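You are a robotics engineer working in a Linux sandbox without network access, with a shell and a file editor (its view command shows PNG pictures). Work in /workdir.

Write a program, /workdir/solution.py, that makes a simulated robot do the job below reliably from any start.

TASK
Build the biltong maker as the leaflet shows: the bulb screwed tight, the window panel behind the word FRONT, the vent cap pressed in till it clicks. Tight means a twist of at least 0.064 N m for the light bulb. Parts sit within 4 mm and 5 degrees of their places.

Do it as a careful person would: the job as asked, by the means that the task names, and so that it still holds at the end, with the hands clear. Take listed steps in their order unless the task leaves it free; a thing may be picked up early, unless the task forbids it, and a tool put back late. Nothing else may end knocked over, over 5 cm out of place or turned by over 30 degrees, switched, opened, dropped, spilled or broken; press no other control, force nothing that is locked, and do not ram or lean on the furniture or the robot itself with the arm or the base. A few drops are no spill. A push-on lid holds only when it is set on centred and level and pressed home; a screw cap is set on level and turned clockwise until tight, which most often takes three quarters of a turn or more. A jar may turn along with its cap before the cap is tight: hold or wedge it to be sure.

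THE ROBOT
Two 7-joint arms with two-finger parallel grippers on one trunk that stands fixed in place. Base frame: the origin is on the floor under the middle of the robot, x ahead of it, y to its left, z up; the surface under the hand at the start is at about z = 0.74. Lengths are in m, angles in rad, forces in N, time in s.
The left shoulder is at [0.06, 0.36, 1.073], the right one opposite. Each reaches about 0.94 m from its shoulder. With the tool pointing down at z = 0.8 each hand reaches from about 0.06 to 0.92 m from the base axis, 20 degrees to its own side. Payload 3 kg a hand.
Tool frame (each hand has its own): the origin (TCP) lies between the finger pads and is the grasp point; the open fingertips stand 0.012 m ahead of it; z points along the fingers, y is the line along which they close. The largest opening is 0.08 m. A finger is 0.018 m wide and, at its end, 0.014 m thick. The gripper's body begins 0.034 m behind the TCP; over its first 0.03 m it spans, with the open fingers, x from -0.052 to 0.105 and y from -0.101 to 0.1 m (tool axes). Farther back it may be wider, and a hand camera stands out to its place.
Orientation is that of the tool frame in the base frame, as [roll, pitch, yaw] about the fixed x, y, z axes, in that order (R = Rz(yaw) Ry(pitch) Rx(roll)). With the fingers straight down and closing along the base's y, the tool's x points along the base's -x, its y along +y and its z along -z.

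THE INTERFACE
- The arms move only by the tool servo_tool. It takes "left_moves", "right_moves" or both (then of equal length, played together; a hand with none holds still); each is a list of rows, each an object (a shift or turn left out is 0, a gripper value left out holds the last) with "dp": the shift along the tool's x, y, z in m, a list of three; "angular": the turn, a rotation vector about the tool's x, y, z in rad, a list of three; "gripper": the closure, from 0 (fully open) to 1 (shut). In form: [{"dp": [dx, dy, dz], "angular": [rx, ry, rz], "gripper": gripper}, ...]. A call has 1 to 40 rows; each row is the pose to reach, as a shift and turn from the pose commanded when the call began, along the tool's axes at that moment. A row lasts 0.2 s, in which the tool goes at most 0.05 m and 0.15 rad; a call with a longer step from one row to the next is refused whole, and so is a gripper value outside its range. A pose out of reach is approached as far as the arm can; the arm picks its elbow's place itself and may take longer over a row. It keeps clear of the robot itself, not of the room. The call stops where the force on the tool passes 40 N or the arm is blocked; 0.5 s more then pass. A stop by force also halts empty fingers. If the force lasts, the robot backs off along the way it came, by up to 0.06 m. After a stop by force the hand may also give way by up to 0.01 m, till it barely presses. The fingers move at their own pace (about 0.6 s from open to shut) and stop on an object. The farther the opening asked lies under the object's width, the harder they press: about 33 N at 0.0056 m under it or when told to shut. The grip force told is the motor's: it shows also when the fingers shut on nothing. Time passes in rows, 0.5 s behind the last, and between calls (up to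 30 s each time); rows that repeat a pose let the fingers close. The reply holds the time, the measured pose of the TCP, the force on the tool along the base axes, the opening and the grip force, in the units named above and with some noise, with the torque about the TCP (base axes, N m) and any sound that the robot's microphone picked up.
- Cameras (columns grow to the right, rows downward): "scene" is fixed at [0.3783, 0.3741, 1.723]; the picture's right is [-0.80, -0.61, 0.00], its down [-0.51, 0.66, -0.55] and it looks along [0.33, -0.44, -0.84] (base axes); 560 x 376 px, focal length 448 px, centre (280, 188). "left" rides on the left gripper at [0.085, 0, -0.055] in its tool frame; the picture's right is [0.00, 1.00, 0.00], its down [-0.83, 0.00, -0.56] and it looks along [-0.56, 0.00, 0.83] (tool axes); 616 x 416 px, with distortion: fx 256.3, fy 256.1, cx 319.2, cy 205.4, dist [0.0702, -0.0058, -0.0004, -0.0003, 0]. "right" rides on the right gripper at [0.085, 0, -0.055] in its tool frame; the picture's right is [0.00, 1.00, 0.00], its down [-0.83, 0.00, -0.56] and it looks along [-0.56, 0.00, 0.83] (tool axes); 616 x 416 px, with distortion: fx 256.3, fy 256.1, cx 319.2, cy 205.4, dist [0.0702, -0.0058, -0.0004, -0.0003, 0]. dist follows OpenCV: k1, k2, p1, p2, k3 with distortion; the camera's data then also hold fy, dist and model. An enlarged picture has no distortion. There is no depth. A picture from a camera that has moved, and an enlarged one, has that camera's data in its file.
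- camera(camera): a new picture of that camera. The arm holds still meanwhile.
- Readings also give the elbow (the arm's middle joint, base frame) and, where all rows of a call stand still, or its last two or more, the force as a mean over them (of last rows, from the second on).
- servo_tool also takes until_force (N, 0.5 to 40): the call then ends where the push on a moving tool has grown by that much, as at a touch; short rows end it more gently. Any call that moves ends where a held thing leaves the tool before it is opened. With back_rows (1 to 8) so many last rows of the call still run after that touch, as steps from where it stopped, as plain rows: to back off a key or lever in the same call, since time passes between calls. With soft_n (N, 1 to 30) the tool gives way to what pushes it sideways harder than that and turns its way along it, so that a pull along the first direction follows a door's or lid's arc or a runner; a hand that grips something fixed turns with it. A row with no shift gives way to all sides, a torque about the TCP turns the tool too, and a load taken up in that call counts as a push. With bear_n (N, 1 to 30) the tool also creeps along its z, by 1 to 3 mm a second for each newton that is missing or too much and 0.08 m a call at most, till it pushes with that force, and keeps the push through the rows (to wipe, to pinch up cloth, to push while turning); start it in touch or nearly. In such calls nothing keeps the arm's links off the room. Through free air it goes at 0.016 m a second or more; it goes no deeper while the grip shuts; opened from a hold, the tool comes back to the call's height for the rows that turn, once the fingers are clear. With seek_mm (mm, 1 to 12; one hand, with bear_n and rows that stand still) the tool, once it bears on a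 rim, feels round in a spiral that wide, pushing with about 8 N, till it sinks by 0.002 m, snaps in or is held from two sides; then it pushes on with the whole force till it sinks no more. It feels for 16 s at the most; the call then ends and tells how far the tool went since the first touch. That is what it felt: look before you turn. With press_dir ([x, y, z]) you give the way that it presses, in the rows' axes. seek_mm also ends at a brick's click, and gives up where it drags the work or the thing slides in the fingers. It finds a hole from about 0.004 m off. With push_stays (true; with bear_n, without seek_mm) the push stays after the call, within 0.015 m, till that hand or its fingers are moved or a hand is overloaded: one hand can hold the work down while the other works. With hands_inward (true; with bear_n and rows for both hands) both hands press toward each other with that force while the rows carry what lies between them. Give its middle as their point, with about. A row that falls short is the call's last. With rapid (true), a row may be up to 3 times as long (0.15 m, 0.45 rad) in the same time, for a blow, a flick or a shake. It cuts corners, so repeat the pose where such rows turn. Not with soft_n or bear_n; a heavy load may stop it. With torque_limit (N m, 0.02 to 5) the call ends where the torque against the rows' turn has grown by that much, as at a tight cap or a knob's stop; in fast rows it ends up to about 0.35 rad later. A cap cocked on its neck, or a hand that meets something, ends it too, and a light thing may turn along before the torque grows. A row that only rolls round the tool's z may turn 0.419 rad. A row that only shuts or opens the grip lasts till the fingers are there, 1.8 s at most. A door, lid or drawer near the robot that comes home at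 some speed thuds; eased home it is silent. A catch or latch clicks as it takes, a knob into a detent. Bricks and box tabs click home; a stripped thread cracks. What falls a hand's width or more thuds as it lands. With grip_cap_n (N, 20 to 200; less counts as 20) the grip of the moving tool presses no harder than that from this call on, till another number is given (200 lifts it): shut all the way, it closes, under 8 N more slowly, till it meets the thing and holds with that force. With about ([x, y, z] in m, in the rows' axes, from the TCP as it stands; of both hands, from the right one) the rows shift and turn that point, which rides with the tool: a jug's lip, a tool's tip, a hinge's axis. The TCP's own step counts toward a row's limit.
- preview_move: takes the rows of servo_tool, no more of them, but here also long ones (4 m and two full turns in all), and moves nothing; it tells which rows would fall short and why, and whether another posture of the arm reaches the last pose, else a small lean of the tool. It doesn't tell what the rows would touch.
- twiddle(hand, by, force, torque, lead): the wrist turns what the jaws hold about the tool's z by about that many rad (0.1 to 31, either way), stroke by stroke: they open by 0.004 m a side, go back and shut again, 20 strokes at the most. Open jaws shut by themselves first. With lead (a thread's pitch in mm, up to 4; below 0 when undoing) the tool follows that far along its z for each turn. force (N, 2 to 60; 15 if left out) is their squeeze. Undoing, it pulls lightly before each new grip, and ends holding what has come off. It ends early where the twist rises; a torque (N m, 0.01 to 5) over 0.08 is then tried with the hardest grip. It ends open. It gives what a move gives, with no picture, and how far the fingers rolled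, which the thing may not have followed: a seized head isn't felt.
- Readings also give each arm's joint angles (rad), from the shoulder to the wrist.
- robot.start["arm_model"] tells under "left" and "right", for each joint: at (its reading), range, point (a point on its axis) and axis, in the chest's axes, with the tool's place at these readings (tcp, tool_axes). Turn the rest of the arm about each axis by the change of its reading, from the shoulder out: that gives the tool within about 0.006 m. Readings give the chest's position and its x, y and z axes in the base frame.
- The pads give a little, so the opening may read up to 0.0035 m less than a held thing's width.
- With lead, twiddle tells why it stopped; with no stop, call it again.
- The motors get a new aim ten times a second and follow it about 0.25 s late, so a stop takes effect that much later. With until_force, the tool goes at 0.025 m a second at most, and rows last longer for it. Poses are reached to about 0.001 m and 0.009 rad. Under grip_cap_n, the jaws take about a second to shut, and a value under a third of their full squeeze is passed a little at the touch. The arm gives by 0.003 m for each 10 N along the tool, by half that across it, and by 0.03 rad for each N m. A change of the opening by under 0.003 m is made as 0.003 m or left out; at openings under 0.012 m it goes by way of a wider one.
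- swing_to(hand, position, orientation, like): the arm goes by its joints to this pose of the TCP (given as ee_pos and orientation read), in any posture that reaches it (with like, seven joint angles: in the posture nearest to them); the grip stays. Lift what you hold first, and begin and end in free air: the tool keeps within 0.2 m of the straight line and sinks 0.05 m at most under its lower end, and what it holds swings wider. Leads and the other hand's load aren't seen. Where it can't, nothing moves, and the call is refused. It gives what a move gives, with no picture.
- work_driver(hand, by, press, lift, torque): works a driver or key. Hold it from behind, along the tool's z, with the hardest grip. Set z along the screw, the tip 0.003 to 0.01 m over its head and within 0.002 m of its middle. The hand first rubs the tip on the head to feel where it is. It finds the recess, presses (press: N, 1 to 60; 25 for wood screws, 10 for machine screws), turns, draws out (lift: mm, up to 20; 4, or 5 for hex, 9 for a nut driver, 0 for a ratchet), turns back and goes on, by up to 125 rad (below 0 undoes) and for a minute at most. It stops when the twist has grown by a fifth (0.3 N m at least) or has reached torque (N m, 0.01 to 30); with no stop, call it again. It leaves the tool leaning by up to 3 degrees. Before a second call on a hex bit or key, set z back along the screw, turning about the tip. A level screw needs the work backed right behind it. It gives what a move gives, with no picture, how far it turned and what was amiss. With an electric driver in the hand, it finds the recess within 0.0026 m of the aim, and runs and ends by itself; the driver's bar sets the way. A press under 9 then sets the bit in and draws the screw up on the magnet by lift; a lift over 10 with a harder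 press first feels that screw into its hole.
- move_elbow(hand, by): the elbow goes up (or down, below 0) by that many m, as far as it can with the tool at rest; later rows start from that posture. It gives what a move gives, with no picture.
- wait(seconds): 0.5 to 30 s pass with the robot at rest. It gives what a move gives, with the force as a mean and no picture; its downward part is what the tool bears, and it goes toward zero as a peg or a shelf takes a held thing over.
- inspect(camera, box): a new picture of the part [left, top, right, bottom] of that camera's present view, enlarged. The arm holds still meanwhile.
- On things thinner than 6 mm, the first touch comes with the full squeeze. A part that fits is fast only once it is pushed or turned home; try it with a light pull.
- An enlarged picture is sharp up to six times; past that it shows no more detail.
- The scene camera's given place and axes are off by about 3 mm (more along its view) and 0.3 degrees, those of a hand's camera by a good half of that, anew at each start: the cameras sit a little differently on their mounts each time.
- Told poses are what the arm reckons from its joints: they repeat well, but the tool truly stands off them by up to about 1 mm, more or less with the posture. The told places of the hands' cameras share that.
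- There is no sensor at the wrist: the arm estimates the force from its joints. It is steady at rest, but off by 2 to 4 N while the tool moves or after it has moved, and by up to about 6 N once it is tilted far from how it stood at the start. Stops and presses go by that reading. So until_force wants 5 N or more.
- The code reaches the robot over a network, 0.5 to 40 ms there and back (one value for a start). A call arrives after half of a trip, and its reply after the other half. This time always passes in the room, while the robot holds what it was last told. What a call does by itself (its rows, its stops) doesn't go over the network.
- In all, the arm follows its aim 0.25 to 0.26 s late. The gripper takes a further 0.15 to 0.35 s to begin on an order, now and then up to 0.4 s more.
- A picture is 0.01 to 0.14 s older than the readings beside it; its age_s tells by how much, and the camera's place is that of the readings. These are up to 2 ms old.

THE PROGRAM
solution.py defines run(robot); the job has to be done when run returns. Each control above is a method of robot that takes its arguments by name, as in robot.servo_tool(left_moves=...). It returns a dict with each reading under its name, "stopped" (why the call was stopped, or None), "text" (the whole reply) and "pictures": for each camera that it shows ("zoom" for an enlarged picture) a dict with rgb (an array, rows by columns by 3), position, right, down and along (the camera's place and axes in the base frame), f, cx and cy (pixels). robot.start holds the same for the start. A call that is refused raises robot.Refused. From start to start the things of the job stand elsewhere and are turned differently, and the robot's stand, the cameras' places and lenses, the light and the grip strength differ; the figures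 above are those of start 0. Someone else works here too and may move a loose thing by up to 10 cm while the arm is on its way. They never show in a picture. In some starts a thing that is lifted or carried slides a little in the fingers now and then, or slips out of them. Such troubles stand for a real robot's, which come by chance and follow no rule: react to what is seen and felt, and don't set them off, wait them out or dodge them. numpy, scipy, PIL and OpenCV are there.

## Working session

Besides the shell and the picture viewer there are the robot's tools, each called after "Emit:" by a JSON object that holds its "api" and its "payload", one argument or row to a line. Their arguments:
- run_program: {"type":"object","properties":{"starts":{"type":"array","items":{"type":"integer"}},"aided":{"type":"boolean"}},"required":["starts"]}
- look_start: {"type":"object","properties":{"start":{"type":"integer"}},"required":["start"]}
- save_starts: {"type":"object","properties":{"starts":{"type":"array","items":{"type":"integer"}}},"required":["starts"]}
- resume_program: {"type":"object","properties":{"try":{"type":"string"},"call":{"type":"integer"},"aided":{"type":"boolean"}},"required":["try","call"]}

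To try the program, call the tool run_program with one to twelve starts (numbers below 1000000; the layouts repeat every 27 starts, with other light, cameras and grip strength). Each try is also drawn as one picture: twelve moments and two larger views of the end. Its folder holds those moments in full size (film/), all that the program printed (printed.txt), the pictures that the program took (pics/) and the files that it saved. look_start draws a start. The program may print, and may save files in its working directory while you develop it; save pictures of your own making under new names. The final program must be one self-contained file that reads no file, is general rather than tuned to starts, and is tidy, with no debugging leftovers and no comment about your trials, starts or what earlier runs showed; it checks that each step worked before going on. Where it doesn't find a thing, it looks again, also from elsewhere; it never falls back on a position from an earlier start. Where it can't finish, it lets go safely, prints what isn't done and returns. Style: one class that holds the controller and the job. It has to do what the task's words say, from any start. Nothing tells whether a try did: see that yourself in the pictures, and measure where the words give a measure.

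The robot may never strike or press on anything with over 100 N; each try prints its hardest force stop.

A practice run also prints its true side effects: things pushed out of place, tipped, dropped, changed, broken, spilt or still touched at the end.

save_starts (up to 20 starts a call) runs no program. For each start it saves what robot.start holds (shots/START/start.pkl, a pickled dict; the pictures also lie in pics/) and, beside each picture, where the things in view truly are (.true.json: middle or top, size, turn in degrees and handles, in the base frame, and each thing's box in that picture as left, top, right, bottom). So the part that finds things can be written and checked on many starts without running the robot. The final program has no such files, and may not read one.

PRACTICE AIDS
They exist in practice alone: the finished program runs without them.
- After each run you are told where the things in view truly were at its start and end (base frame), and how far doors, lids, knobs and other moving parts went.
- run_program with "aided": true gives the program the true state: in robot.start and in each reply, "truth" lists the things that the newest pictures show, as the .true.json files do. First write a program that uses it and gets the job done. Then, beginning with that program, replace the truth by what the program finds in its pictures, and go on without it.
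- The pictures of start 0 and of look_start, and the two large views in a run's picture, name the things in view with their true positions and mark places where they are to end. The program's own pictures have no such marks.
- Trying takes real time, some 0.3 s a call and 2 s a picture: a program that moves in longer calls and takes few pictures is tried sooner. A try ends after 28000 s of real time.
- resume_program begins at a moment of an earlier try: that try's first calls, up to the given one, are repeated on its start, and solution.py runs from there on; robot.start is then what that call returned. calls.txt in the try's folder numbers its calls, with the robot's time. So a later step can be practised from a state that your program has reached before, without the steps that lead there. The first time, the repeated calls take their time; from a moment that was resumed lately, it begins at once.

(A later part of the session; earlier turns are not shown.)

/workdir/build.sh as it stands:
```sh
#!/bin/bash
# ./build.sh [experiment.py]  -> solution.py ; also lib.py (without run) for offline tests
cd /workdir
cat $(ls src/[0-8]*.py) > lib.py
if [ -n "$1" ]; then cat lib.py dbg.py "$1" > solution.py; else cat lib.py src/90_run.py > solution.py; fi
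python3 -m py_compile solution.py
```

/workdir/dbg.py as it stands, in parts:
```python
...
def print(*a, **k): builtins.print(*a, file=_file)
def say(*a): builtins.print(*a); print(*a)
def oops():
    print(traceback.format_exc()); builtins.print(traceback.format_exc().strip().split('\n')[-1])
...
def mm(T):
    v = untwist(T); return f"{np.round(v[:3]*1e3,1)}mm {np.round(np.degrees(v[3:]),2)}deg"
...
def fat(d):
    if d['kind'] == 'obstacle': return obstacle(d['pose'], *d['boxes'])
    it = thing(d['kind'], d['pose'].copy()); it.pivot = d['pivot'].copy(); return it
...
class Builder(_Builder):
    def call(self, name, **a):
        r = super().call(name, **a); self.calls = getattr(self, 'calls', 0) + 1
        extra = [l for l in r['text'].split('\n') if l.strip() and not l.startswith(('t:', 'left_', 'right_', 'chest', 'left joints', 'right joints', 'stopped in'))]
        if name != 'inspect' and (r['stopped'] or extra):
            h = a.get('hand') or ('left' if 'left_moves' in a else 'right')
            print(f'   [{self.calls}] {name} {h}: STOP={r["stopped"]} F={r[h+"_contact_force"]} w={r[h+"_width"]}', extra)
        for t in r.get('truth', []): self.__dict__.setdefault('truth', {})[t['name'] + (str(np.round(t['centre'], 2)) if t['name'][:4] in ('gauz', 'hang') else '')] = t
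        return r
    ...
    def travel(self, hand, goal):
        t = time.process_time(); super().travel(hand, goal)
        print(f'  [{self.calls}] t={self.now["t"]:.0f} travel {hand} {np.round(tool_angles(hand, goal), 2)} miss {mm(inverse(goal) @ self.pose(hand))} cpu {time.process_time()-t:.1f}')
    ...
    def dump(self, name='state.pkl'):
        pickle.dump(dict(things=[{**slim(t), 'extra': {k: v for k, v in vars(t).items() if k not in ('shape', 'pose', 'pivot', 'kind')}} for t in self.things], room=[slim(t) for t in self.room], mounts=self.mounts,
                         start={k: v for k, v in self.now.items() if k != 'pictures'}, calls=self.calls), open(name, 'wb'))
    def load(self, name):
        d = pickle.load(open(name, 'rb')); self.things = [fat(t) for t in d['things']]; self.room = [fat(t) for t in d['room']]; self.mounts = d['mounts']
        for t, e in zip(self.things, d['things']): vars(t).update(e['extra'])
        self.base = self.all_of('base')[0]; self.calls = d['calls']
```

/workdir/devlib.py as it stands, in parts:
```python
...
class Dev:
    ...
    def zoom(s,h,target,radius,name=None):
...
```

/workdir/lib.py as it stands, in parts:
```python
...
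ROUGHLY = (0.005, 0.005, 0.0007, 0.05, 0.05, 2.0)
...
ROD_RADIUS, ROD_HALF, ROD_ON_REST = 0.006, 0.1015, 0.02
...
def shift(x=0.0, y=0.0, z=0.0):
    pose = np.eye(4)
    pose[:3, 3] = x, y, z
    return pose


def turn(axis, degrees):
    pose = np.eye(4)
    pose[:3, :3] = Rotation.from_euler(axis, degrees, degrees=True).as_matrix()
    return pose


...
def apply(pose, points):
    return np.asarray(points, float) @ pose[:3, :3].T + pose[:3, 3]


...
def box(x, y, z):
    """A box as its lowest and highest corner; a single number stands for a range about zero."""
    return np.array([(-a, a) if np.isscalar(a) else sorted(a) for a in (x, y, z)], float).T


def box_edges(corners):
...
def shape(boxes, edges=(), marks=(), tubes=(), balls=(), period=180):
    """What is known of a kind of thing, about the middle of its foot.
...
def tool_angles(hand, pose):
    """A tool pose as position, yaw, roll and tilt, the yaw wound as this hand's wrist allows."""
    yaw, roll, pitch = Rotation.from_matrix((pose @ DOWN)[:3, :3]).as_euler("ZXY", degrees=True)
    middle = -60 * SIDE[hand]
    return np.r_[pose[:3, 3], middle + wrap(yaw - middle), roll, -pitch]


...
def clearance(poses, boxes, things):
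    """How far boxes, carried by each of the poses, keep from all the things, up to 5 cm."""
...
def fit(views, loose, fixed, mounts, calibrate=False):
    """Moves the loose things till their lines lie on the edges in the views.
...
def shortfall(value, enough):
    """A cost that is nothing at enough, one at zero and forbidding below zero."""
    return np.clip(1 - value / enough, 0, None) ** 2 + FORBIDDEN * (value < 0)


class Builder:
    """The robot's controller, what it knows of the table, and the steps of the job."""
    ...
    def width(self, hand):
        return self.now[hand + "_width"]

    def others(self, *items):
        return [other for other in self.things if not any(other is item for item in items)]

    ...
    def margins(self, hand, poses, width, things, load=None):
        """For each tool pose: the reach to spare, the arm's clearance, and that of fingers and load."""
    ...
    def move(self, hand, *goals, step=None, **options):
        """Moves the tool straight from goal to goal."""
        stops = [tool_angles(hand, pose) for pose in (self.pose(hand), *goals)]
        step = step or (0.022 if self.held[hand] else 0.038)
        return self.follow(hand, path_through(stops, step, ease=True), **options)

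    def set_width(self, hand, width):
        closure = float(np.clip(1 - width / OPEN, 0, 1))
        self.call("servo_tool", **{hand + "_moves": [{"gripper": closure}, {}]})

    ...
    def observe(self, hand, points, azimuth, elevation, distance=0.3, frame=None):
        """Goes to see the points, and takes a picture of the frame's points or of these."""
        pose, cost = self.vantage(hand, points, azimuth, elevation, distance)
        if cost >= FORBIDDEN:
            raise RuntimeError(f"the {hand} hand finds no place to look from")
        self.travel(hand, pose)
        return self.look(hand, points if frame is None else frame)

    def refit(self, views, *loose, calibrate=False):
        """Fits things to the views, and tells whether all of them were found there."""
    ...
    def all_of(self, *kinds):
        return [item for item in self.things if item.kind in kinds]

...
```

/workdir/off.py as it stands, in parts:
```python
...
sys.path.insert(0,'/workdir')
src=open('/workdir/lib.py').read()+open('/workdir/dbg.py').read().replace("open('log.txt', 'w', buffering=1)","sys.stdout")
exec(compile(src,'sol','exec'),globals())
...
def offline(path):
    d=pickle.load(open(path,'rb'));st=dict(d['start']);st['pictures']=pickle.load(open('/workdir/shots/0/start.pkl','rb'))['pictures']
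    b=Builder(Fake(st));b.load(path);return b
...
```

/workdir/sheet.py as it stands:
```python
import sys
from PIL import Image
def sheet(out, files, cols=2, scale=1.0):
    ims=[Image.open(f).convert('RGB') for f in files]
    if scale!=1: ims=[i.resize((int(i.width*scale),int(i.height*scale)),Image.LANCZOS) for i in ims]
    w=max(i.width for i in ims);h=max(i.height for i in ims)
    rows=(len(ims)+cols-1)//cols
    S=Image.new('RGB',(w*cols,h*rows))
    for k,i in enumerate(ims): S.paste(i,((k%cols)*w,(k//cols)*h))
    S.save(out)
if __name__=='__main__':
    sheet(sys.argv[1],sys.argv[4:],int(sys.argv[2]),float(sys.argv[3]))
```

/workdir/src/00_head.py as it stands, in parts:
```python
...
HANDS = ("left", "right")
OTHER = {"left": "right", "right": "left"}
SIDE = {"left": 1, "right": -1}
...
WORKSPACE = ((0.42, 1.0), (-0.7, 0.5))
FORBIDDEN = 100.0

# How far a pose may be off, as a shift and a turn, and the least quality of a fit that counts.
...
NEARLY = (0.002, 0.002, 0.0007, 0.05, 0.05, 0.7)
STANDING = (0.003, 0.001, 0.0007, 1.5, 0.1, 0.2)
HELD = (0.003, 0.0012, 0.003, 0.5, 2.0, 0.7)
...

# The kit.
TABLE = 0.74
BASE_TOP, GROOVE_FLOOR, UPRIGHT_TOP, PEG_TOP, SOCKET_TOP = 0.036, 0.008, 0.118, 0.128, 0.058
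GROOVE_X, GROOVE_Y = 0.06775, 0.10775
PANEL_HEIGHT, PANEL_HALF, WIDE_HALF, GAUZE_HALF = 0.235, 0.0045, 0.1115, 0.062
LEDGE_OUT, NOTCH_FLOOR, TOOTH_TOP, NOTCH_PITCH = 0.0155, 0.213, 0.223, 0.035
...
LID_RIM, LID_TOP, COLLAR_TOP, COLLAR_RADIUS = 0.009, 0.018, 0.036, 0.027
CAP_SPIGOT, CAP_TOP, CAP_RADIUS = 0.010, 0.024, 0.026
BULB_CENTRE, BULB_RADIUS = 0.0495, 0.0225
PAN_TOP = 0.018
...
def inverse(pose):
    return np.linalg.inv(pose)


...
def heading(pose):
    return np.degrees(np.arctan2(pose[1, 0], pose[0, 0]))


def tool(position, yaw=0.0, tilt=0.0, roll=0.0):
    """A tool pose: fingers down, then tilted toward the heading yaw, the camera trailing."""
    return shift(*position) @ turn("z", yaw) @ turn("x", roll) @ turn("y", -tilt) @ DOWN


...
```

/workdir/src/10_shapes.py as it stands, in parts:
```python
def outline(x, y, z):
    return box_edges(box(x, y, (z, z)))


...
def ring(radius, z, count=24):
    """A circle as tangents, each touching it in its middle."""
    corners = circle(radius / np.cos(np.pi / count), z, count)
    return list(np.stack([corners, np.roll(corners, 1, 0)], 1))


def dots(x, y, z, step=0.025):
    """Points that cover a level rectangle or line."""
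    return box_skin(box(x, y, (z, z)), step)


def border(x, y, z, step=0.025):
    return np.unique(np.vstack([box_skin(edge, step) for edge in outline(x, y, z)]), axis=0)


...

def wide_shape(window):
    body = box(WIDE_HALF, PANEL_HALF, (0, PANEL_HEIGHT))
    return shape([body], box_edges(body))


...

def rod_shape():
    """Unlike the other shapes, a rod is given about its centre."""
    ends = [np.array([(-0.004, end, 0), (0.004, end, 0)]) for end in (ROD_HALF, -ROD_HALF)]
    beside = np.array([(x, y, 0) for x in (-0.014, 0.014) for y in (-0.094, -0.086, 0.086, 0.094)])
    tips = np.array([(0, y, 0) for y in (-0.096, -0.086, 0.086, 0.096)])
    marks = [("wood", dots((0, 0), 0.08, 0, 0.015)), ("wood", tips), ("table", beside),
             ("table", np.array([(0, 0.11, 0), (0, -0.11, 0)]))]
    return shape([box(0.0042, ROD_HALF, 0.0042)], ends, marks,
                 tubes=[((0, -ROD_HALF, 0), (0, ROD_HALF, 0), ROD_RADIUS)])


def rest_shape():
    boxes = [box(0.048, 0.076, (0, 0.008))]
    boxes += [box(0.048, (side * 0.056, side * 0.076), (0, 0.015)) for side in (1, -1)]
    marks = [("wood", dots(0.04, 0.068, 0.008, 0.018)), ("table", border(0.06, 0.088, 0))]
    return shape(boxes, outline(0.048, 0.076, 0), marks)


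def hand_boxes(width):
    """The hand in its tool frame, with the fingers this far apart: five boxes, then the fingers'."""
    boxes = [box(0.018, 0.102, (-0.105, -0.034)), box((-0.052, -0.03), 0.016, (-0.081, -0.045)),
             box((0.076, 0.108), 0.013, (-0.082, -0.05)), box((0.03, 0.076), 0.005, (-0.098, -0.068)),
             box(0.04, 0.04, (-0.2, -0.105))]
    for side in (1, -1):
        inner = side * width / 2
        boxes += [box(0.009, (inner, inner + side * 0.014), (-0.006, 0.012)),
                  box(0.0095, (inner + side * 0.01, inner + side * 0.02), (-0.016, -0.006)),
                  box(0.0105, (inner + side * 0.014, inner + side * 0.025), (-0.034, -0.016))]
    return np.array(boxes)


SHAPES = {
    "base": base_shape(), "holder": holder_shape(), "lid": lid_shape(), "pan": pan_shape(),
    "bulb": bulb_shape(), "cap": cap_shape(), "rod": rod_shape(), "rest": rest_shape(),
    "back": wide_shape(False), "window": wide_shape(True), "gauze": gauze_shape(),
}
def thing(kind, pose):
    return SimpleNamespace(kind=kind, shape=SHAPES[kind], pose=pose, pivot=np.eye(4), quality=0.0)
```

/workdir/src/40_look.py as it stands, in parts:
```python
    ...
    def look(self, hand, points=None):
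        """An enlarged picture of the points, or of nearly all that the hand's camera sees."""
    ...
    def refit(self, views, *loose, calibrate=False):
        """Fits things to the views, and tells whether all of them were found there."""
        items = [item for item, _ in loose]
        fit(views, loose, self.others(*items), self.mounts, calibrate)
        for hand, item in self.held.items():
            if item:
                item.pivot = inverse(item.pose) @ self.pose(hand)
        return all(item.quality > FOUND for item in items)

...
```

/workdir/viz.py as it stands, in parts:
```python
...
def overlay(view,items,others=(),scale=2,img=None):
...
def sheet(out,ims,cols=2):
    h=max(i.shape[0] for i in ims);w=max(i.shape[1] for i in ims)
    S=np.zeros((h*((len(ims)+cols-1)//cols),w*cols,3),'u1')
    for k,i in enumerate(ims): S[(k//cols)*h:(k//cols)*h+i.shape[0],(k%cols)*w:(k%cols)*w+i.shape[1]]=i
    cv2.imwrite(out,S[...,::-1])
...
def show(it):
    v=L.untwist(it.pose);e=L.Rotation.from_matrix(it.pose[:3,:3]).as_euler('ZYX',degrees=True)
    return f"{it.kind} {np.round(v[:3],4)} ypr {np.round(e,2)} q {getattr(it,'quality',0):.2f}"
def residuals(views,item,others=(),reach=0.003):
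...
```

View /workdir/w/a.png

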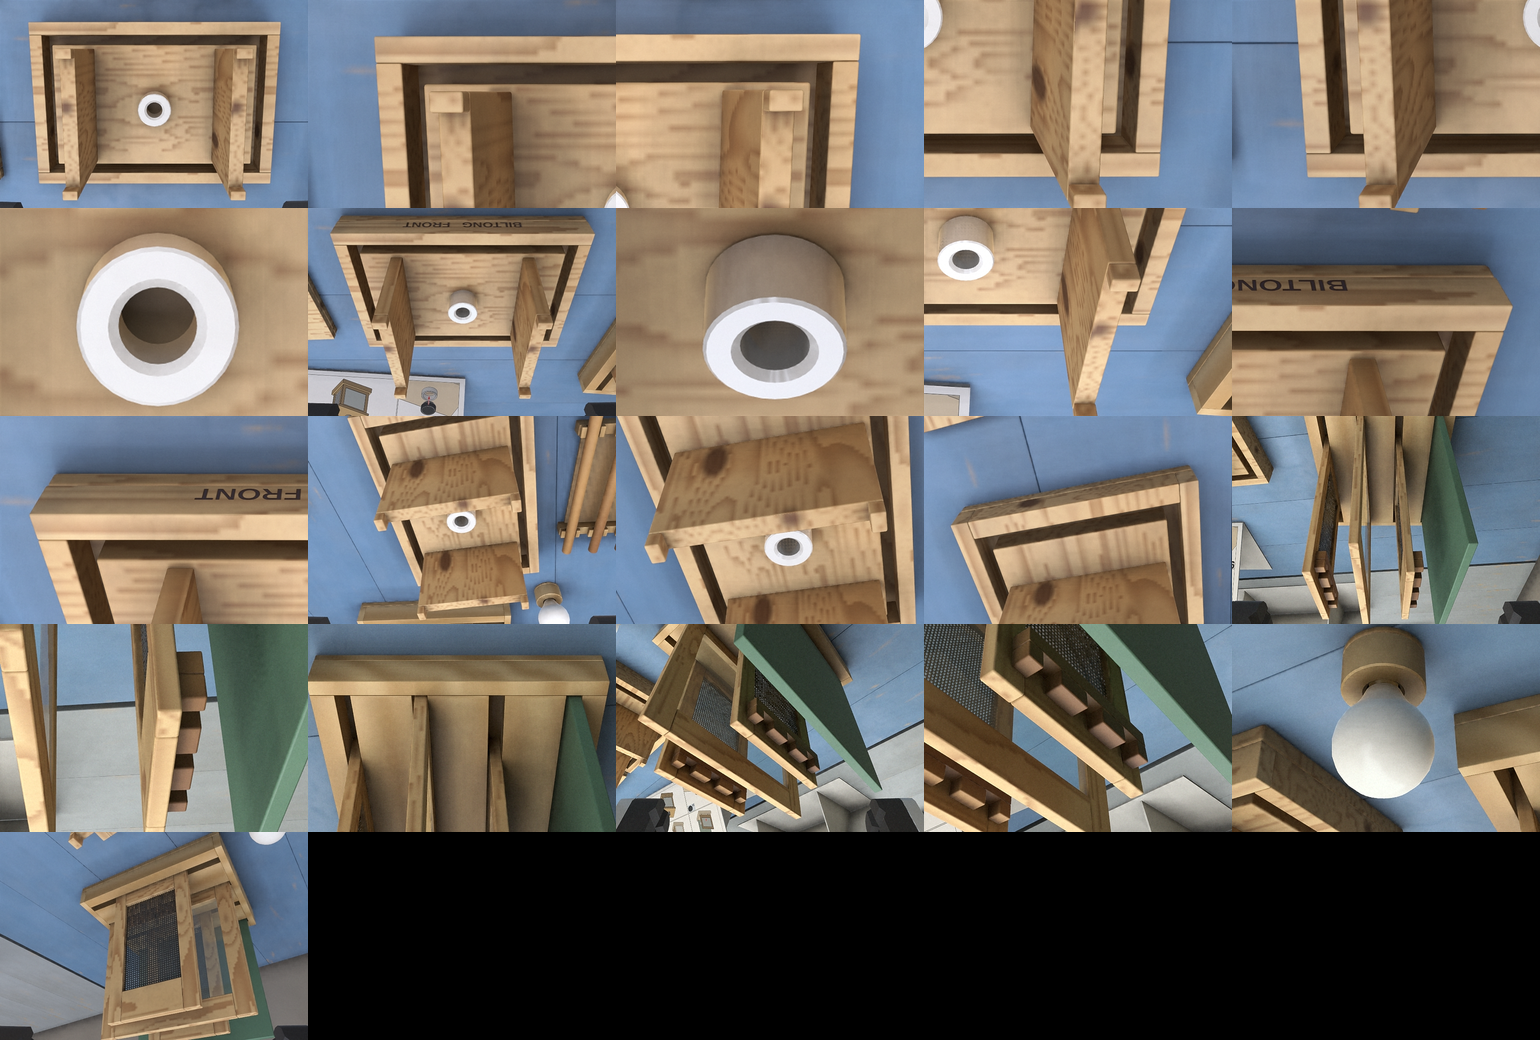

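```bash
cd /workdir && tail -3 runs/012_start27/calls.txt && cat > e7.py <<'E'
def run(robot):
    b=Builder(robot) if 'arm_model' in robot.start else None
    say(list(robot.start.keys()))
E
cat > e7.py <<'E'
def resume(robot, path):
    d=pickle.load(open(path,'rb'))
    first=pickle.load(open('/workdir/shots/0/start.pkl','rb'))
    st=robot.start
    class R:
        start={**d['start'], **{k:v for k,v in st.items()}, 'pictures': first['pictures']}
        def __getattr__(s,k): return getattr(robot,k)
    b=Builder(R()); b.load(path); return b
def run(robot):
    b=resume(robot,'/workdir/runs/012_start27/state.pkl')
    try:
        for kind,views in (('pan',((0,75),(0,35),(90,35))),('cap',((0,70),(60,25))),('rest',((0,75),(0,35),(90,30))),('bulb',((0,70),(60,20)))):
            it=b.all_of(kind)[0]
            pts=apply(it.pose,it.shape.skin)
            if kind=='rest': pts=np.vstack([apply(r.pose,r.shape.skin) for r in b.all_of('rod')]+[pts])
            V=[b.observe('right',pts,a,e,0.2) for a,e in views]
            b.refit(V,(it,ROUGHLY),*[(r,ROUGHLY) for r in b.all_of('rod') if kind=='rest'])
    except Exception: oops()
E
./build.sh e7.py
```

```text
23 42.8 s inspect
24 44.9 s servo_tool
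25 44.9 s inspect
```

Emit:
{"api": "resume_program", "payload": {
  "try": "012_start27",
  "call": 25
}}

```text
start 27: the program ran to its end; ended at 84 s after 21 calls; force stops 0; side effects: none; picture: runs/013_start27/film.png
truly, at the start (base frame, m): back panel middle [0.799, 0.269, 0.866], turned -7.0 degrees; window panel middle [0.787, 0.166, 0.866], turned -7.0 degrees; gauze panel middle [0.794, 0.223, 0.865], turned -7.0 degrees; gauze panel middle [0.782, 0.12, 0.865], turned -7.0 degrees; drip pan middle [0.536, -0.468, 0.749], turned -83.0 degrees; hanging rod middle [0.489, -0.103, 0.76], turned -97.0 degrees; hanging rod middle [0.523, -0.107, 0.76], turned -97.0 degrees; hanging rod middle [0.558, -0.112, 0.76], turned -97.0 degrees; vented lid middle [0.708, -0.428, 0.758], turned -87.0 degrees; light bulb middle [0.594, 0.094, 0.78], turned -79.0 degrees; vent cap middle [0.551, -0.305, 0.752], turned -87.0 degrees; bulb stand middle [0.594, 0.094, 0.752], turned -79.0 degrees; panel holder middle [0.79, 0.188, 0.758], turned -97.0 degrees; grooved base middle [0.695, -0.12, 0.804], turned -90.0 degrees; rod rest middle [0.523, -0.107, 0.75], turned -97.0 degrees
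truly, at the end (base frame, m): back panel middle [0.799, 0.269, 0.866], turned -7.0 degrees; window panel middle [0.787, 0.166, 0.866], turned -7.0 degrees; gauze panel middle [0.794, 0.223, 0.865], turned -7.0 degrees; gauze panel middle [0.782, 0.12, 0.865], turned -7.0 degrees; drip pan middle [0.536, -0.468, 0.749], turned -83.0 degrees; hanging rod middle [0.489, -0.103, 0.76], turned -97.0 degrees; hanging rod middle [0.523, -0.107, 0.76], turned -97.0 degrees; hanging rod middle [0.558, -0.112, 0.76], turned -97.0 degrees; vented lid middle [0.708, -0.428, 0.758], turned -87.0 degrees; light bulb middle [0.594, 0.094, 0.78], turned -79.0 degrees; vent cap middle [0.551, -0.305, 0.752], turned -87.0 degrees; bulb stand middle [0.594, 0.094, 0.752], turned -79.0 degrees; rod rest middle [0.523, -0.107, 0.75], turned -97.0 degrees; grooved base middle [0.695, -0.12, 0.804], turned -90.0 degrees; panel holder middle [0.79, 0.188, 0.758], turned -97.0 degrees
```

```bash
cd /workdir && grep fit runs/013_start27/log.txt; cat runs/013_start27/calls.txt | tail -3; python3 sheet.py w/a.png 4 0.7 $(ls runs/013_start27/pics/*zoom.png | tail -10)
```

```text
  [31] fit1 pan [ 0.5366 -0.4677  0.7395] ypr [ 6.77 -0.    0.  ] q 0.70 moved [-0.5  2.4 -0.7]mm [ 0.   -0.    0.04]deg
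  [35] fit2 cap [ 0.5512 -0.3048  0.74  ] ypr [ 0.11  0.   -0.  ] q 0.55 moved [-1.6  0.3 -0.1]mm [-0.    0.    0.18]deg
  [41] fit3 rest [ 0.5306 -0.108   0.7404] ypr [-6.92  0.    0.  ] q 0.55 moved [14.8  0.   0.4]mm [ 0.    0.   -0.04]deg
  [41] fit3 rod [ 0.4877 -0.1094  0.7601] ypr [-6.98 -0.   -0.  ] q 0.66 moved [-0.8 -4.7 -0.1]mm [-0.    0.   -0.08]deg
  [41] fit3 rod [ 0.5585 -0.1073  0.7602] ypr [-7. -0. -0.] q 0.74 moved [0.3 5.6 0.2]mm [-0.    0.    0.02]deg
  [41] fit3 rod [ 0.5238 -0.1027  0.7601] ypr [-6.99  0.   -0.  ] q 0.56 moved [ 1.1  5.3 -0.1]mm [-0.   -0.    0.51]deg
  [46] fit4 bulb [0.5941 0.0935 0.7444] ypr [-0. -0. -0.] q 0.76 moved [-0.2 -0.6  0.3]mm [-0. -0. -0.]deg
44 79.4 s inspect
45 83.8 s servo_tool
46 83.8 s inspect
```

View /workdir/w/a.png

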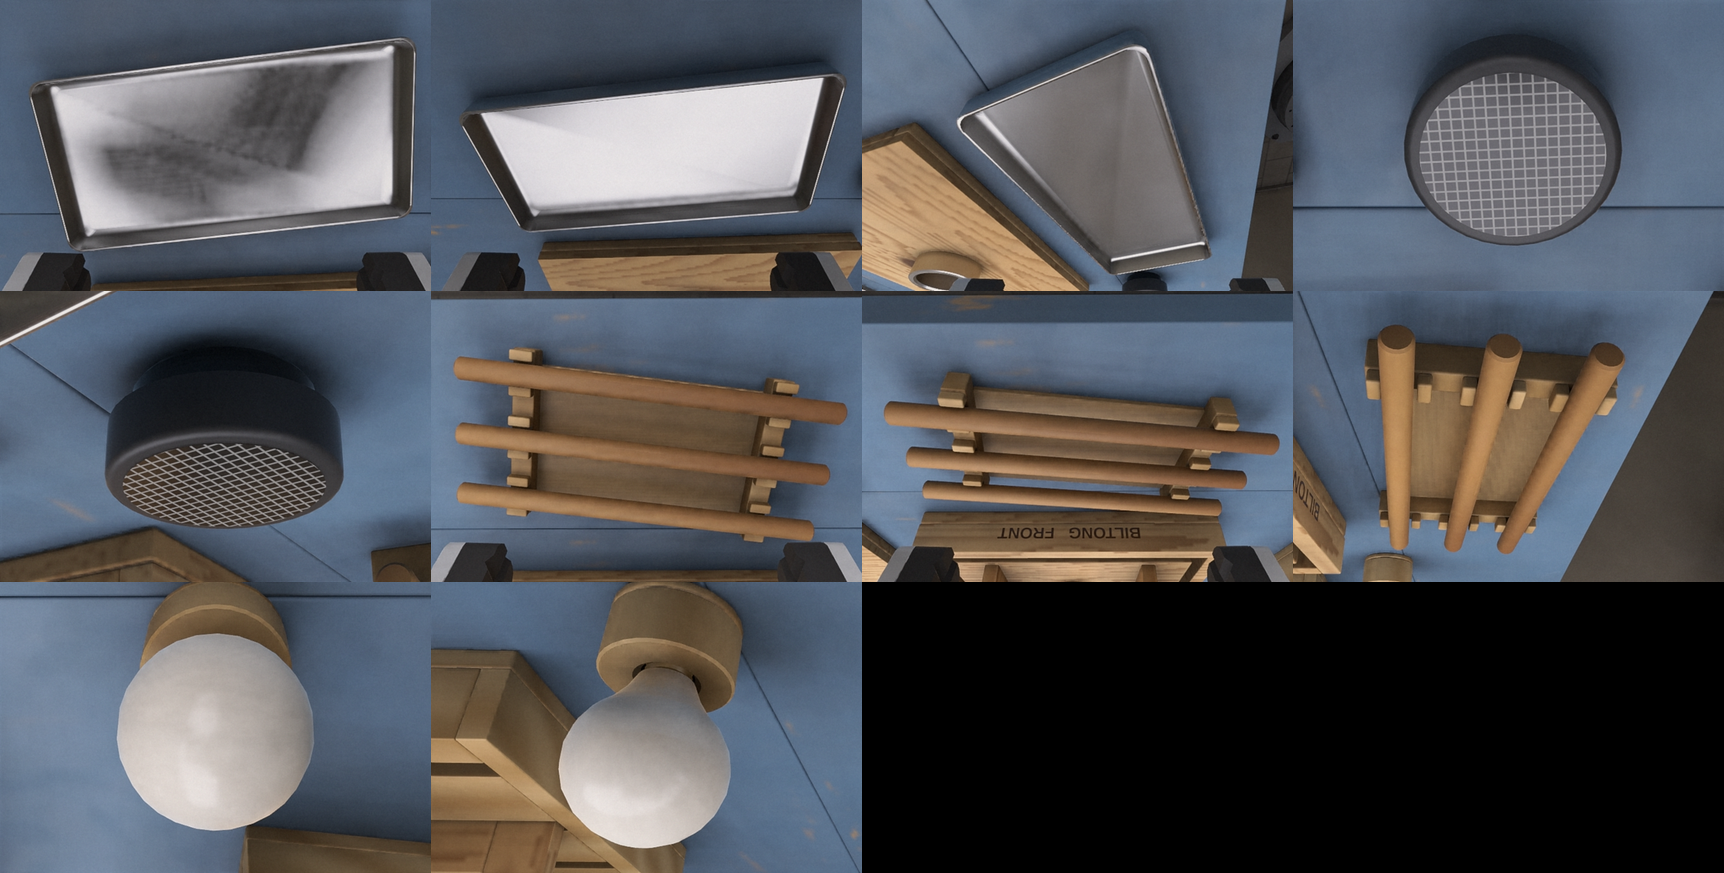

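```bash
cd /workdir && cat > w/refit.py <<'E'
"load a logged fit: views, loose, fixed, mounts"
import sys,pickle,glob,json
sys.path.insert(0,'/workdir')
from off import *
import viz
from PIL import Image
def pics(run): return sorted(glob.glob(run+'/pics/*zoom.png'))
def load_fit(run,n):
    d=pickle.load(open(f'{run}/fits/{n:03d}.pkl','rb'));P=pics(run);V=[]
    J=[json.load(open(p[:-3]+'json')) for p in P]
    for v in d['views']:
        told=v['tool']@v['lens']
        k=min(range(len(P)),key=lambda k:np.linalg.norm(np.array(J[k]['position'])-told[:3,3])+abs(J[k]['f']-v['focal'])+abs(J[k]['cx']-.5-v['centre'][0])+1e-7*abs(k-v.get('n',0)))
        rgb=np.array(Image.open(P[k]).convert('RGB'))
        w=SimpleNamespace(**v);w.colour=np.log(cv2.GaussianBlur(rgb.astype(np.float32),(0,0),0.6)+8);w.hands=[fat(h) for h in v['hands']];w.rgb=rgb
        V.append(w)
    return V,[(fat(i),s) for i,s in d['loose']],[fat(o) for o in d['fixed']],d['mounts']
def draw(V,items,others=(),out='/workdir/w/a.png',cols=3,scale=1):
    ims=[]
    for v in V:
        im=overlay(v,items,others);ims.append(cv2.resize(im,None,fx=scale,fy=scale,interpolation=cv2.INTER_AREA))
    viz.sheet(out,ims,cols)
E
python3 - <<'E'
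import re
p='/workdir/src/10_shapes.py';s=open(p).read()
a=s.index('def rod_shape');b=s.index('def hand_boxes')
s=s[:a]+'''def rod_shape():
    """Unlike the other shapes, a rod is given about its centre."""
    ends = [edge[:, [0, 2, 1]] for side in (1, -1) for edge in ring(0.0055, side * ROD_HALF, 10)]
    beside = np.array(list(product((-0.014, 0.014), (-0.094, -0.086, 0.086, 0.094), [0])))
    tips = np.array([(0, y, 0) for y in (-0.096, -0.086, 0.086, 0.096)])
    marks = [("wood", dots((0, 0), 0.08, 0, 0.015)), ("wood", tips), ("table", beside),
             ("table", np.array([(0, 0.11, 0), (0, -0.11, 0)]))]
    return shape([box(0.0045, ROD_HALF, 0.0045)], ends, marks,
                 tubes=[((0, -ROD_HALF, 0), (0, ROD_HALF, 0), ROD_RADIUS)])


def rest_shape():
    boxes, edges = [box(0.04, 0.064, (0, 0.004))], outline(0.04, 0.064, 0.004)
    for side in (1, -1):
        across = (side * 0.064, side * 0.076)
        teeth = [box((x - 0.003, x + 0.003), across, (0.014, 0.02))
                 for x in (-0.045, -0.025, -0.01, 0.01, 0.025, 0.045)]
        boxes += [box(0.048, across, (0, 0.014)), *teeth]
        edges += outline(0.048, across, 0) + [e for tooth in teeth for e in box_edges(tooth)]
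    marks = [("wood", dots(0.034, 0.068, 0.006, 0.017)), ("table", dots((0.054, 0.054), 0.05, 0)),
             ("table", dots((-0.054, -0.054), 0.05, 0)), ("table", border(0.06, 0.088, 0))]
    return shape(boxes, edges, marks)


'''+s[b:]
open(p,'w').write(s)
E
./build.sh e7.py; cat > w/t6.py <<'E'
from refit import *
V,loose,fixed,mounts=load_fit('/workdir/runs/013_start27',3)
loose[0][0].pose=shift(0.523,-0.107,0.74)@turn('z',-7)
fit(V,loose,fixed,mounts)
for i,_ in loose: print(show(i))
draw(V,[i for i,_ in loose],cols=3)
viz.residuals(V,loose[0][0],[i for i,_ in loose[1:]])
E
cd w && python3 t6.py | head -30
```

```text
rest [ 0.5232 -0.1079  0.7397] ypr [-7.08  0.    0.  ] q 0.40
rod [ 0.4885 -0.1035  0.7601] ypr [-6.97 -0.   -0.01] q 0.59
rod [ 0.5583 -0.112   0.7601] ypr [-7.01 -0.   -0.  ] q 0.67
rod [ 0.5234 -0.1078  0.76  ] ypr [-6.98  0.   -0.01] q 0.56
('x', -0.076, 0.014) n 5 shift [-0.05 -0.06] mean|g| [0.6  0.81] cond 0.00
('x', -0.076, 0.02) n 15 shift [ 0.04 -0.06] mean|g| [0.83 0.57] cond 0.37
('x', -0.064, 0.014) n 8 shift [-0.13 -0.13] mean|g| [1.   0.32] cond 0.00
('x', -0.064, 0.02) n 15 shift [-0.15  0.11] mean|g| [0.82 0.54] cond 0.35
('x', 0.064, 0.014) n 13 shift [ 0.24 -0.44] mean|g| [0.72 0.63] cond 0.14
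('x', 0.064, 0.02) n 15 shift [ 0.44 -0.25] mean|g| [0.71 0.64] cond 0.15
('x', 0.076, 0.02) n 15 shift [0.07 0.12] mean|g| [0.7  0.68] cond 0.13
('y', -0.048, -0.0) n 4 shift [-0.57  0.7 ] mean|g| [0.91 0.34] cond 0.10
('y', -0.048, 0.014) n 4 shift [-0.89  1.2 ] mean|g| [0.89 0.36] cond 0.12
('y', -0.048, 0.02) n 6 shift [ 0.43 -0.1 ] mean|g| [0.87 0.43] cond 0.26
('y', -0.042, 0.02) n 6 shift [-0.35  0.01] mean|g| [0.87 0.43] cond 0.25
('y', -0.04, 0.004) n 12 shift [ 0.42 -1.59] mean|g| [0.89 0.37] cond 0.10
('y', -0.028, 0.02) n 4 shift [-0.45  0.64] mean|g| [0.95 0.29] cond 0.09
('y', -0.022, 0.02) n 6 shift [-0.97 -0.81] mean|g| [0.86 0.44] cond 0.23
('y', -0.013, 0.014) n 4 shift [0.5  0.65] mean|g| [0.81 0.49] cond 0.10
('y', -0.013, 0.02) n 6 shift [ 0.55 -0.2 ] mean|g| [0.85 0.44] cond 0.22
('y', -0.007, 0.02) n 6 shift [-0.34  0.17] mean|g| [0.85 0.44] cond 0.21
('y', 0.007, 0.02) n 4 shift [-0.3   0.47] mean|g| [0.97 0.24] cond 0.06
('y', 0.013, 0.02) n 6 shift [-1.64  0.04] mean|g| [0.84 0.43] cond 0.18
('y', 0.022, 0.014) n 6 shift [0.64 0.69] mean|g| [0.84 0.41] cond 0.16
('y', 0.022, 0.02) n 6 shift [ 0.75 -0.31] mean|g| [0.83 0.42] cond 0.16
('y', 0.028, 0.02) n 6 shift [-0.34  0.2 ] mean|g| [0.82 0.43] cond 0.15
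('y', 0.04, 0.004) n 6 shift [-0.33 -0.48] mean|g| [0.56 0.83] cond -0.00
('y', 0.042, 0.02) n 4 shift [-0.04  0.71] mean|g| [0.96 0.31] cond 0.03
('y', 0.048, 0.02) n 6 shift [-1.68  0.77] mean|g| [0.8  0.52] cond 0.12
```

View /workdir/w/a.png

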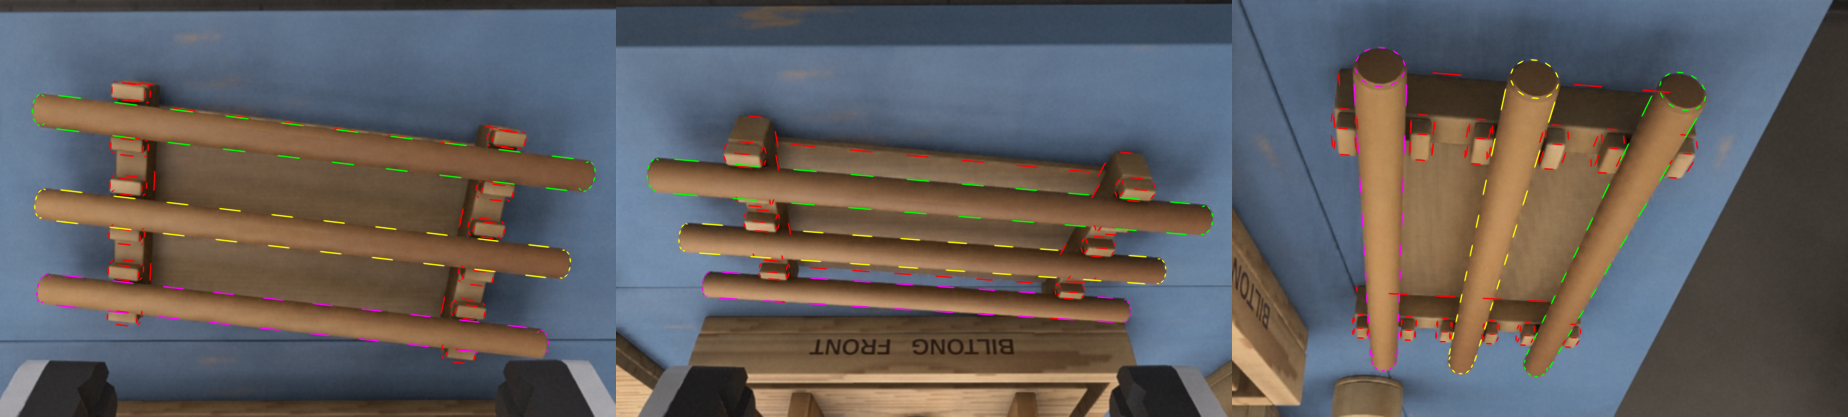

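```bash
cd /workdir && python3 - <<'E'
p='/workdir/src/10_shapes.py';s=open(p).read()
a=s.index('def rest_shape');b=s.index('def hand_boxes')
s=s[:a]+'''def rest_shape():
    boxes, edges = [box(0.04, 0.064, (0, 0.003))], outline(0.04, 0.064, 0.003)
    for side in (1, -1):
        across = (side * 0.064, side * 0.076)
        boxes.append(box(0.048, across, (0, 0.014)))
        edges += box_edges(box(0.048, across, (0, 0.018)))
    marks = [("wood", dots(0.034, 0.068, 0.006, 0.017)), ("table", dots((0.05, 0.05), 0.05, 0)),
             ("table", dots((-0.05, -0.05), 0.05, 0)), ("table", border(0.06, 0.088, 0))]
    return shape(boxes, edges, marks)


'''+s[b:]
s=s.replace('''def wide_shape(window):''','''def wide_shape():''').replace('wide_shape(False)','wide_shape()').replace('wide_shape(True)','wide_shape()')
s=s.replace('''    return SimpleNamespace(kind=kind, shape=SHAPES[kind], pose=pose, pivot=np.eye(4), quality=0.0)''',
'''    """A thing on the table. While it is held, pivot is the tool's pose in the thing's frame."""
    return SimpleNamespace(kind=kind, shape=SHAPES[kind], pose=pose, pivot=np.eye(4), quality=0.0,
                           seated=False)''')
open(p,'w').write(s)
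E
cat > src/12_grips.py <<'E'


def handling(grips, width, spins, force=200, play=0.012):
    """How a kind of part is handled.

    grips are tool poses in the part's frame, each with a cost; the camera may be on either side.
    width is the part's width between the pads, and play how much wider the fingers open for it.
    spins are the motions after which the part fits its seat as before.
    """
    poses = [pose @ turn("z", side) for pose, _ in grips for side in (0, 180)]
    costs = [cost + extra for _, cost in grips for extra in (0, 0.02)]
    return SimpleNamespace(grips=np.array(poses), costs=np.array(costs), width=width,
                           opening=width + play, spins=np.array(spins), force=force)


def turns(axis, step):
    return [turn(axis, angle) for angle in range(0, 360, step)]


def wide_handling():
    grips = [(end @ tool((-offset, 0, PANEL_HEIGHT - depth), tilt=tilt), 4 * offset + 40 * (0.016 - depth))
             for end, offset, depth, tilt
             in product(turns("z", 180), (0.001, 0.05, 0.095), (0.01, 0.016), (0, 15, 30, 45))]
    return handling(grips, 2 * PANEL_HALF, turns("z", 180))


def gauze_handling():
    middle = shift(y=(LEDGE_OUT - PANEL_HALF) / 2)
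    grips = [(middle @ end @ tool((-offset, 0, height), tilt=tilt), 4 * offset + 20 * (height - 0.214))
             for end, offset, height, tilt
             in product(turns("z", 180), (0.0175, 0.044), (0.214, 0.219), (0, 15, 30, 40))]
    return handling(grips, LEDGE_OUT + PANEL_HALF, [np.eye(4)])


def round_handling(height, radius, tilts, spins, **options):
    grips = [(tool((0, 0, height + tilt * 0.0001), yaw, tilt), tilt / 60)
             for yaw, tilt in product(range(0, 360, 30), tilts)]
    return handling(grips, 2 * radius, spins, **options)


def pan_handling():
    grips = [(side @ tool((-0.0495, along, PAN_TOP - 0.0015), yaw=90), 10 * abs(along))
             for side, along in product(turns("z", 180), (0, 0.03, -0.03))]
    return handling(grips, 0.001, turns("z", 180), play=0.018)


def rod_handling():
    grips = [(end @ tool((0, -offset, rise), 90, tilt), 10 * offset + tilt / 100 + 30 * rise)
             for end, offset, rise, tilt
             in product(turns("z", 180), (0, 0.03), (0.002, 0.005, 0.0075), (0, 15, 30))]
    spins = [turn("y", roll) @ end for roll in (0, 10, -10) for end in turns("z", 180)]
    return handling(grips, 2 * ROD_RADIUS, spins, play=0.01)


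HANDLING = {
    "bulb": round_handling(BULB_CENTRE + 0.008, BULB_RADIUS, [0], turns("z", 30), force=20),
    "cap": round_handling(CAP_SPIGOT + 0.013, CAP_RADIUS, (0, 15, 30), turns("z", 30), play=0.02),
    "lid": round_handling(LID_TOP + 0.0135, COLLAR_RADIUS, (0, 12, 24), turns("z", 180), play=0.02),
    "back": wide_handling(), "window": wide_handling(), "gauze": gauze_handling(),
    "pan": pan_handling(), "rod": rod_handling(),
}


def lifting(item):
    """The poses by which a part leaves its place: a panel goes up and along its slot."""
    if item.kind not in PANELS:
        return np.array([shift(z=0.05) @ item.pose])
    back = -0.07 * np.sign(item.pose[0, 0])
    return item.pose @ np.array([shift(z=0.04), shift(back, 0, PANEL_HEIGHT + 0.015)])
E
cat > src/50_handle.py <<'E'

    # Handling

    def strain(self, hand, poses, width, things):
        """A cost for how near the worst tool pose along the first axis comes to the limits."""
        spare, body, tip = self.margins(hand, poses.reshape(-1, 4, 4), width, things)
        cost = shortfall(spare, 0.04) + shortfall(body, 0.012) + shortfall(tip, 0.003)
        return cost.reshape(poses.shape[:-2]).max(0)

    def plan(self, item, way):
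        """The best way to get a part through the poses of the way, the last one being its seat.

        It gives the cost, the hand and grip that take the part, the hand and grip that place it,
        and the spin with which it goes into the seat.
        """
        how, things = HANDLING[item.kind], self.others(item)
        grips, retreat = how.grips, shift(z=-STANDOFF)
        palm = clearance(item.pose @ grips, hand_boxes(how.opening)[:5], [item])
        costs = how.costs + shortfall(palm, 0.008)
        taken = np.concatenate([[item.pose @ grips @ retreat, item.pose @ grips],
                                lifting(item)[:, None] @ grips])
        placed = np.array(way)[:, None, None] @ how.spins[:, None] @ grips
        placed = np.concatenate([placed, placed[-1:] @ retreat])
        take = {hand: self.strain(hand, taken, how.opening, things) for hand in HANDS}
        place = {hand: self.strain(hand, placed, how.opening, things) for hand in HANDS}
        leaning = grips[:, 0, 2] * np.sign(grips[:, 0, 3]) * (np.abs(grips[:, 0, 3]) > 0.04) < -0.4
        apart = np.outer(leaning, leaning) & (np.outer(grips[:, 0, 3], grips[:, 0, 3]) < 0)
        plans = []
        for giver, taker in product(HANDS, repeat=2):
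            if giver == taker:
                link = np.where(np.eye(len(grips)), 0, np.inf)
            else:
                link = np.where(apart & (item.kind in PANELS), HANDOVER + costs, np.inf)
            total = (costs + take[giver])[:, None] + link + place[taker].min(0)
            first, second = np.unravel_index(total.argmin(), total.shape)
            plans.append(SimpleNamespace(cost=total.min(), giver=giver, first=grips[first], hand=taker,
                                         grip=grips[second], spin=how.spins[place[taker][:, second].argmin()]))
        return min(plans, key=lambda plan: plan.cost)

    def grasp(self, hand, item, grip, sigma):
        """Goes to the part, looks where exactly it is, and shuts the fingers on it."""
        how = HANDLING[item.kind]
        self.travel(hand, item.pose @ grip @ shift(z=-STANDOFF))
        near = item.shape.skin[np.linalg.norm(item.shape.skin - grip[:3, 3], axis=1) < 0.3]
        if not self.refit([self.look(hand, apply(item.pose, near))], (item, sigma)):
            raise RuntimeError(f"the {item.kind} is not where it was seen")
        self.set_width(hand, how.opening)
        goal = item.pose @ grip
        self.move(hand, goal @ shift(z=-0.035), step=0.012)
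        if not self.move(hand, goal, step=0.005, until_force=10):
            raise RuntimeError(f"the fingers met something on their way to the {item.kind}")
        self.call("servo_tool", **{hand + "_moves": [{"gripper": 1}] * 3}, grip_cap_n=how.force)
        if abs(self.width(hand) - how.width + 0.001) > 0.004:
            raise RuntimeError(f"the fingers didn't shut on the {item.kind}")
        item.gripped = self.width(hand)
        item.pivot = grip.copy()
        self.held = {hand: item, OTHER[hand]: None}

    def release(self, hand, opening):
        """Opens the fingers and draws them back."""
        if self.held[hand]:
            self.held[hand].pivot, self.held[hand] = np.eye(4), None
        self.set_width(hand, opening)
        self.move(hand, self.pose(hand) @ shift(z=-STANDOFF), step=0.012)

    def fetch(self, item, way):
        """Takes a part along the way as far as its last pose but one; gives the hand and the spin."""
        plan = self.plan(item, way)
        if plan.cost >= FORBIDDEN:
            raise RuntimeError(f"there is no way to get the {item.kind} to its place")
        self.grasp(plan.giver, item, plan.first, STANDING if item.kind in PANELS else ROUGHLY)
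        for pose, step in zip(lifting(item), (0.006, 0.016)):
            self.move(plan.giver, pose @ item.pivot, step=step)
        if plan.hand != plan.giver:
            yaw = 90 * SIDE[plan.giver] * np.sign(plan.first[0, 3])
            self.travel(plan.giver, shift(*MEETING) @ turn("z", yaw) @ item.pivot)
            self.grasp(plan.hand, item, plan.grip, HELD)
            self.release(plan.giver, HANDLING[item.kind].opening + 0.02)
        self.travel(plan.hand, way[0] @ plan.spin @ item.pivot)
        self.move(plan.hand, *(pose @ plan.spin @ item.pivot for pose in way[1:-1]), step=0.012)
        return plan.hand, plan.spin

    def sight(self, hand, points, directions, *anchors):
        """Both cameras look at the held part and what it goes into; gives their views."""
        item = self.held[hand]
        frame = np.vstack([apply(part.pose, part.shape.skin) for part, _ in ((item, 0), *anchors)])
        views = [self.look(hand)]
        views += [self.observe(OTHER[hand], points, azimuth, elevation, 0.25, frame)
                  for azimuth, elevation in directions]
        if not self.refit(views, (item, HELD), *anchors):
            raise RuntimeError(f"the {item.kind} or its seat is not where it should be")
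        return views

    def steer(self, hand, pose, tolerance=0.0003):
        """Brings the held part to the pose, coming from above till the joints' play is taken up."""
        item = self.held[hand]
        corners = item.shape.skin[item.shape.skin[:, 2] <= item.shape.skin[:, 2].min()]
        for _ in range(5):
            self.move(hand, shift(z=0.009) @ pose @ item.pivot, pose @ item.pivot, step=0.005)
            miss = apply(item.pose, corners) - apply(pose, corners)
            print('      steer', np.round(miss.min(0) * 1e3, 1), np.round(miss.max(0) * 1e3, 1))
            if np.abs(miss[:, :2]).max() < tolerance:
                break

    def lower(self, hand, pose, force=6):
        """Lowers the held part to a little under the pose, till it bears; gives how high it stays."""
        item = self.held[hand]
        self.move(hand, shift(z=-0.002) @ pose @ item.pivot, step=0.003, until_force=force)
        return (self.pose(hand) - pose @ item.pivot)[2, 3]
E
python3 - <<'E'
p='/workdir/src/00_head.py';s=open(p).read()
s=s.replace('FORBIDDEN = 100.0\n','STANDOFF = 0.07\nMEETING = (0.54, 0.0, 0.85)\nHANDOVER, FORBIDDEN = 0.6, 100.0\n')
s=s.replace('# The kit.\n','# The kit.\nPANELS = ("back", "window", "gauze")\n')
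open(p,'w').write(s)
p='/workdir/src/40_look.py';s=open(p).read()
s=s.replace('''        items = [item for item, _ in loose]
        fit(views, loose, self.others(*items), self.mounts, calibrate)
''','''        items, before = [item for item, _ in loose], self.base.pose
        fit(views, loose, self.others(*items), self.mounts, calibrate)
        for item in self.others(*items):
            if item.seated:
                item.pose = self.base.pose @ inverse(before) @ item.pose
''')
open(p,'w').write(s)
p='/workdir/dbg.py';s=open(p).read()
s+='''    def plan(self, item, way):
        t = time.process_time(); p = super().plan(item, way)
        g = lambda G: np.round(np.r_[G[:3, 3] * 1e3, tool_angles('right', G)[3:]]).astype(int).tolist()
        print(f'PLAN {item.kind} cost {p.cost:.2f} {p.giver} {g(p.first)}' + (f' -> {p.hand} {g(p.grip)}' if p.hand != p.giver else ''), 'spin', round(heading(p.spin)), f'cpu {time.process_time()-t:.1f}')
        return p
    def lower(self, hand, pose, **k):
        r = super().lower(hand, pose, **k); print(f'  [{self.calls}] lower -> {r*1e3:.1f} mm', self.now[hand + '_contact_force'], mm(inverse(pose) @ self.held[hand].pose)); return r
    def mark(self, name):
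        self.dump(name + '.pkl'); print(f'==== {name} call {self.calls} t={self.now["t"]:.0f}')
def resume(robot, path):
    d = pickle.load(open(path, 'rb')); first = pickle.load(open('/workdir/shots/0/start.pkl', 'rb'))
    class R:
        start = {**d['start'], **robot.start, 'pictures': d.get('lenses', first['pictures'])}
        def __getattr__(s, k): return getattr(robot, k)
    b = Builder(R()); b.load(path); return b
'''
s=s.replace("calls=self.calls), open(name, 'wb'))","calls=self.calls, lenses=self.lenses,\n                         held={h: next((k for k, t in enumerate(self.things) if t is i), None) for h, i in self.held.items()}), open(name, 'wb'))")
s=s.replace("self.calls = d['calls']\n","self.calls = d['calls']\n        self.held = {h: None if k is None else self.things[k] for h, k in d.get('held', dict.fromkeys(HANDS)).items()}\n")
open(p,'w').write(s)
E
cat > e8.py <<'E'
def run(robot):
    b=resume(robot,'/workdir/runs/012_start27/state.pkl')
    try:
        bulb=b.all_of('bulb')[0]
        seat=lambda z: b.base.pose@shift(z=SOCKET_TOP+z)
        hand,spin=b.fetch(bulb,[seat(0.09),seat(0.012),seat(-0.018)])
        pts=apply(seat(0),[(0,0,0),(0,0,0.015)])
        b.sight(hand,pts,[(-25,25),(25,35)],(b.base,NEARLY))
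        b.steer(hand,seat(0.004)@spin,0.0006)
        b.lower(hand,seat(-0.018)@spin)
        b.mark('bulb_in')
        b.refit([b.look(OTHER[hand],apply(bulb.pose,bulb.shape.skin))],(bulb,HELD))
        b.held[hand]=None; bulb.pivot=np.eye(4)
        for k in range(2):
            r=b.call('twiddle',hand=hand,by=20,force=15,torque=0.1,lead=2.8)
            print(r['text'])
            b.refit([b.look(OTHER[hand],apply(bulb.pose,bulb.shape.skin))],(bulb,(0.002,0.002,0.006,1,1,1)))
        b.release(hand,0.057)
        b.mark('bulb')
    except Exception: oops()
E
./build.sh e8.py && cat > w/t7.py <<'E'
from refit import *
b=offline('/workdir/runs/012_start27/state.pkl')
seat=lambda z: b.base.pose@shift(z=SOCKET_TOP+z)
b.plan(b.all_of('bulb')[0],[seat(0.09),seat(0.012),seat(-0.018)])
E
cd w && python3 t7.py
```

```text
PLAN bulb cost 0.00 right [0, 0, 58, 0, 0, 0] spin 0 cpu 0.3
```

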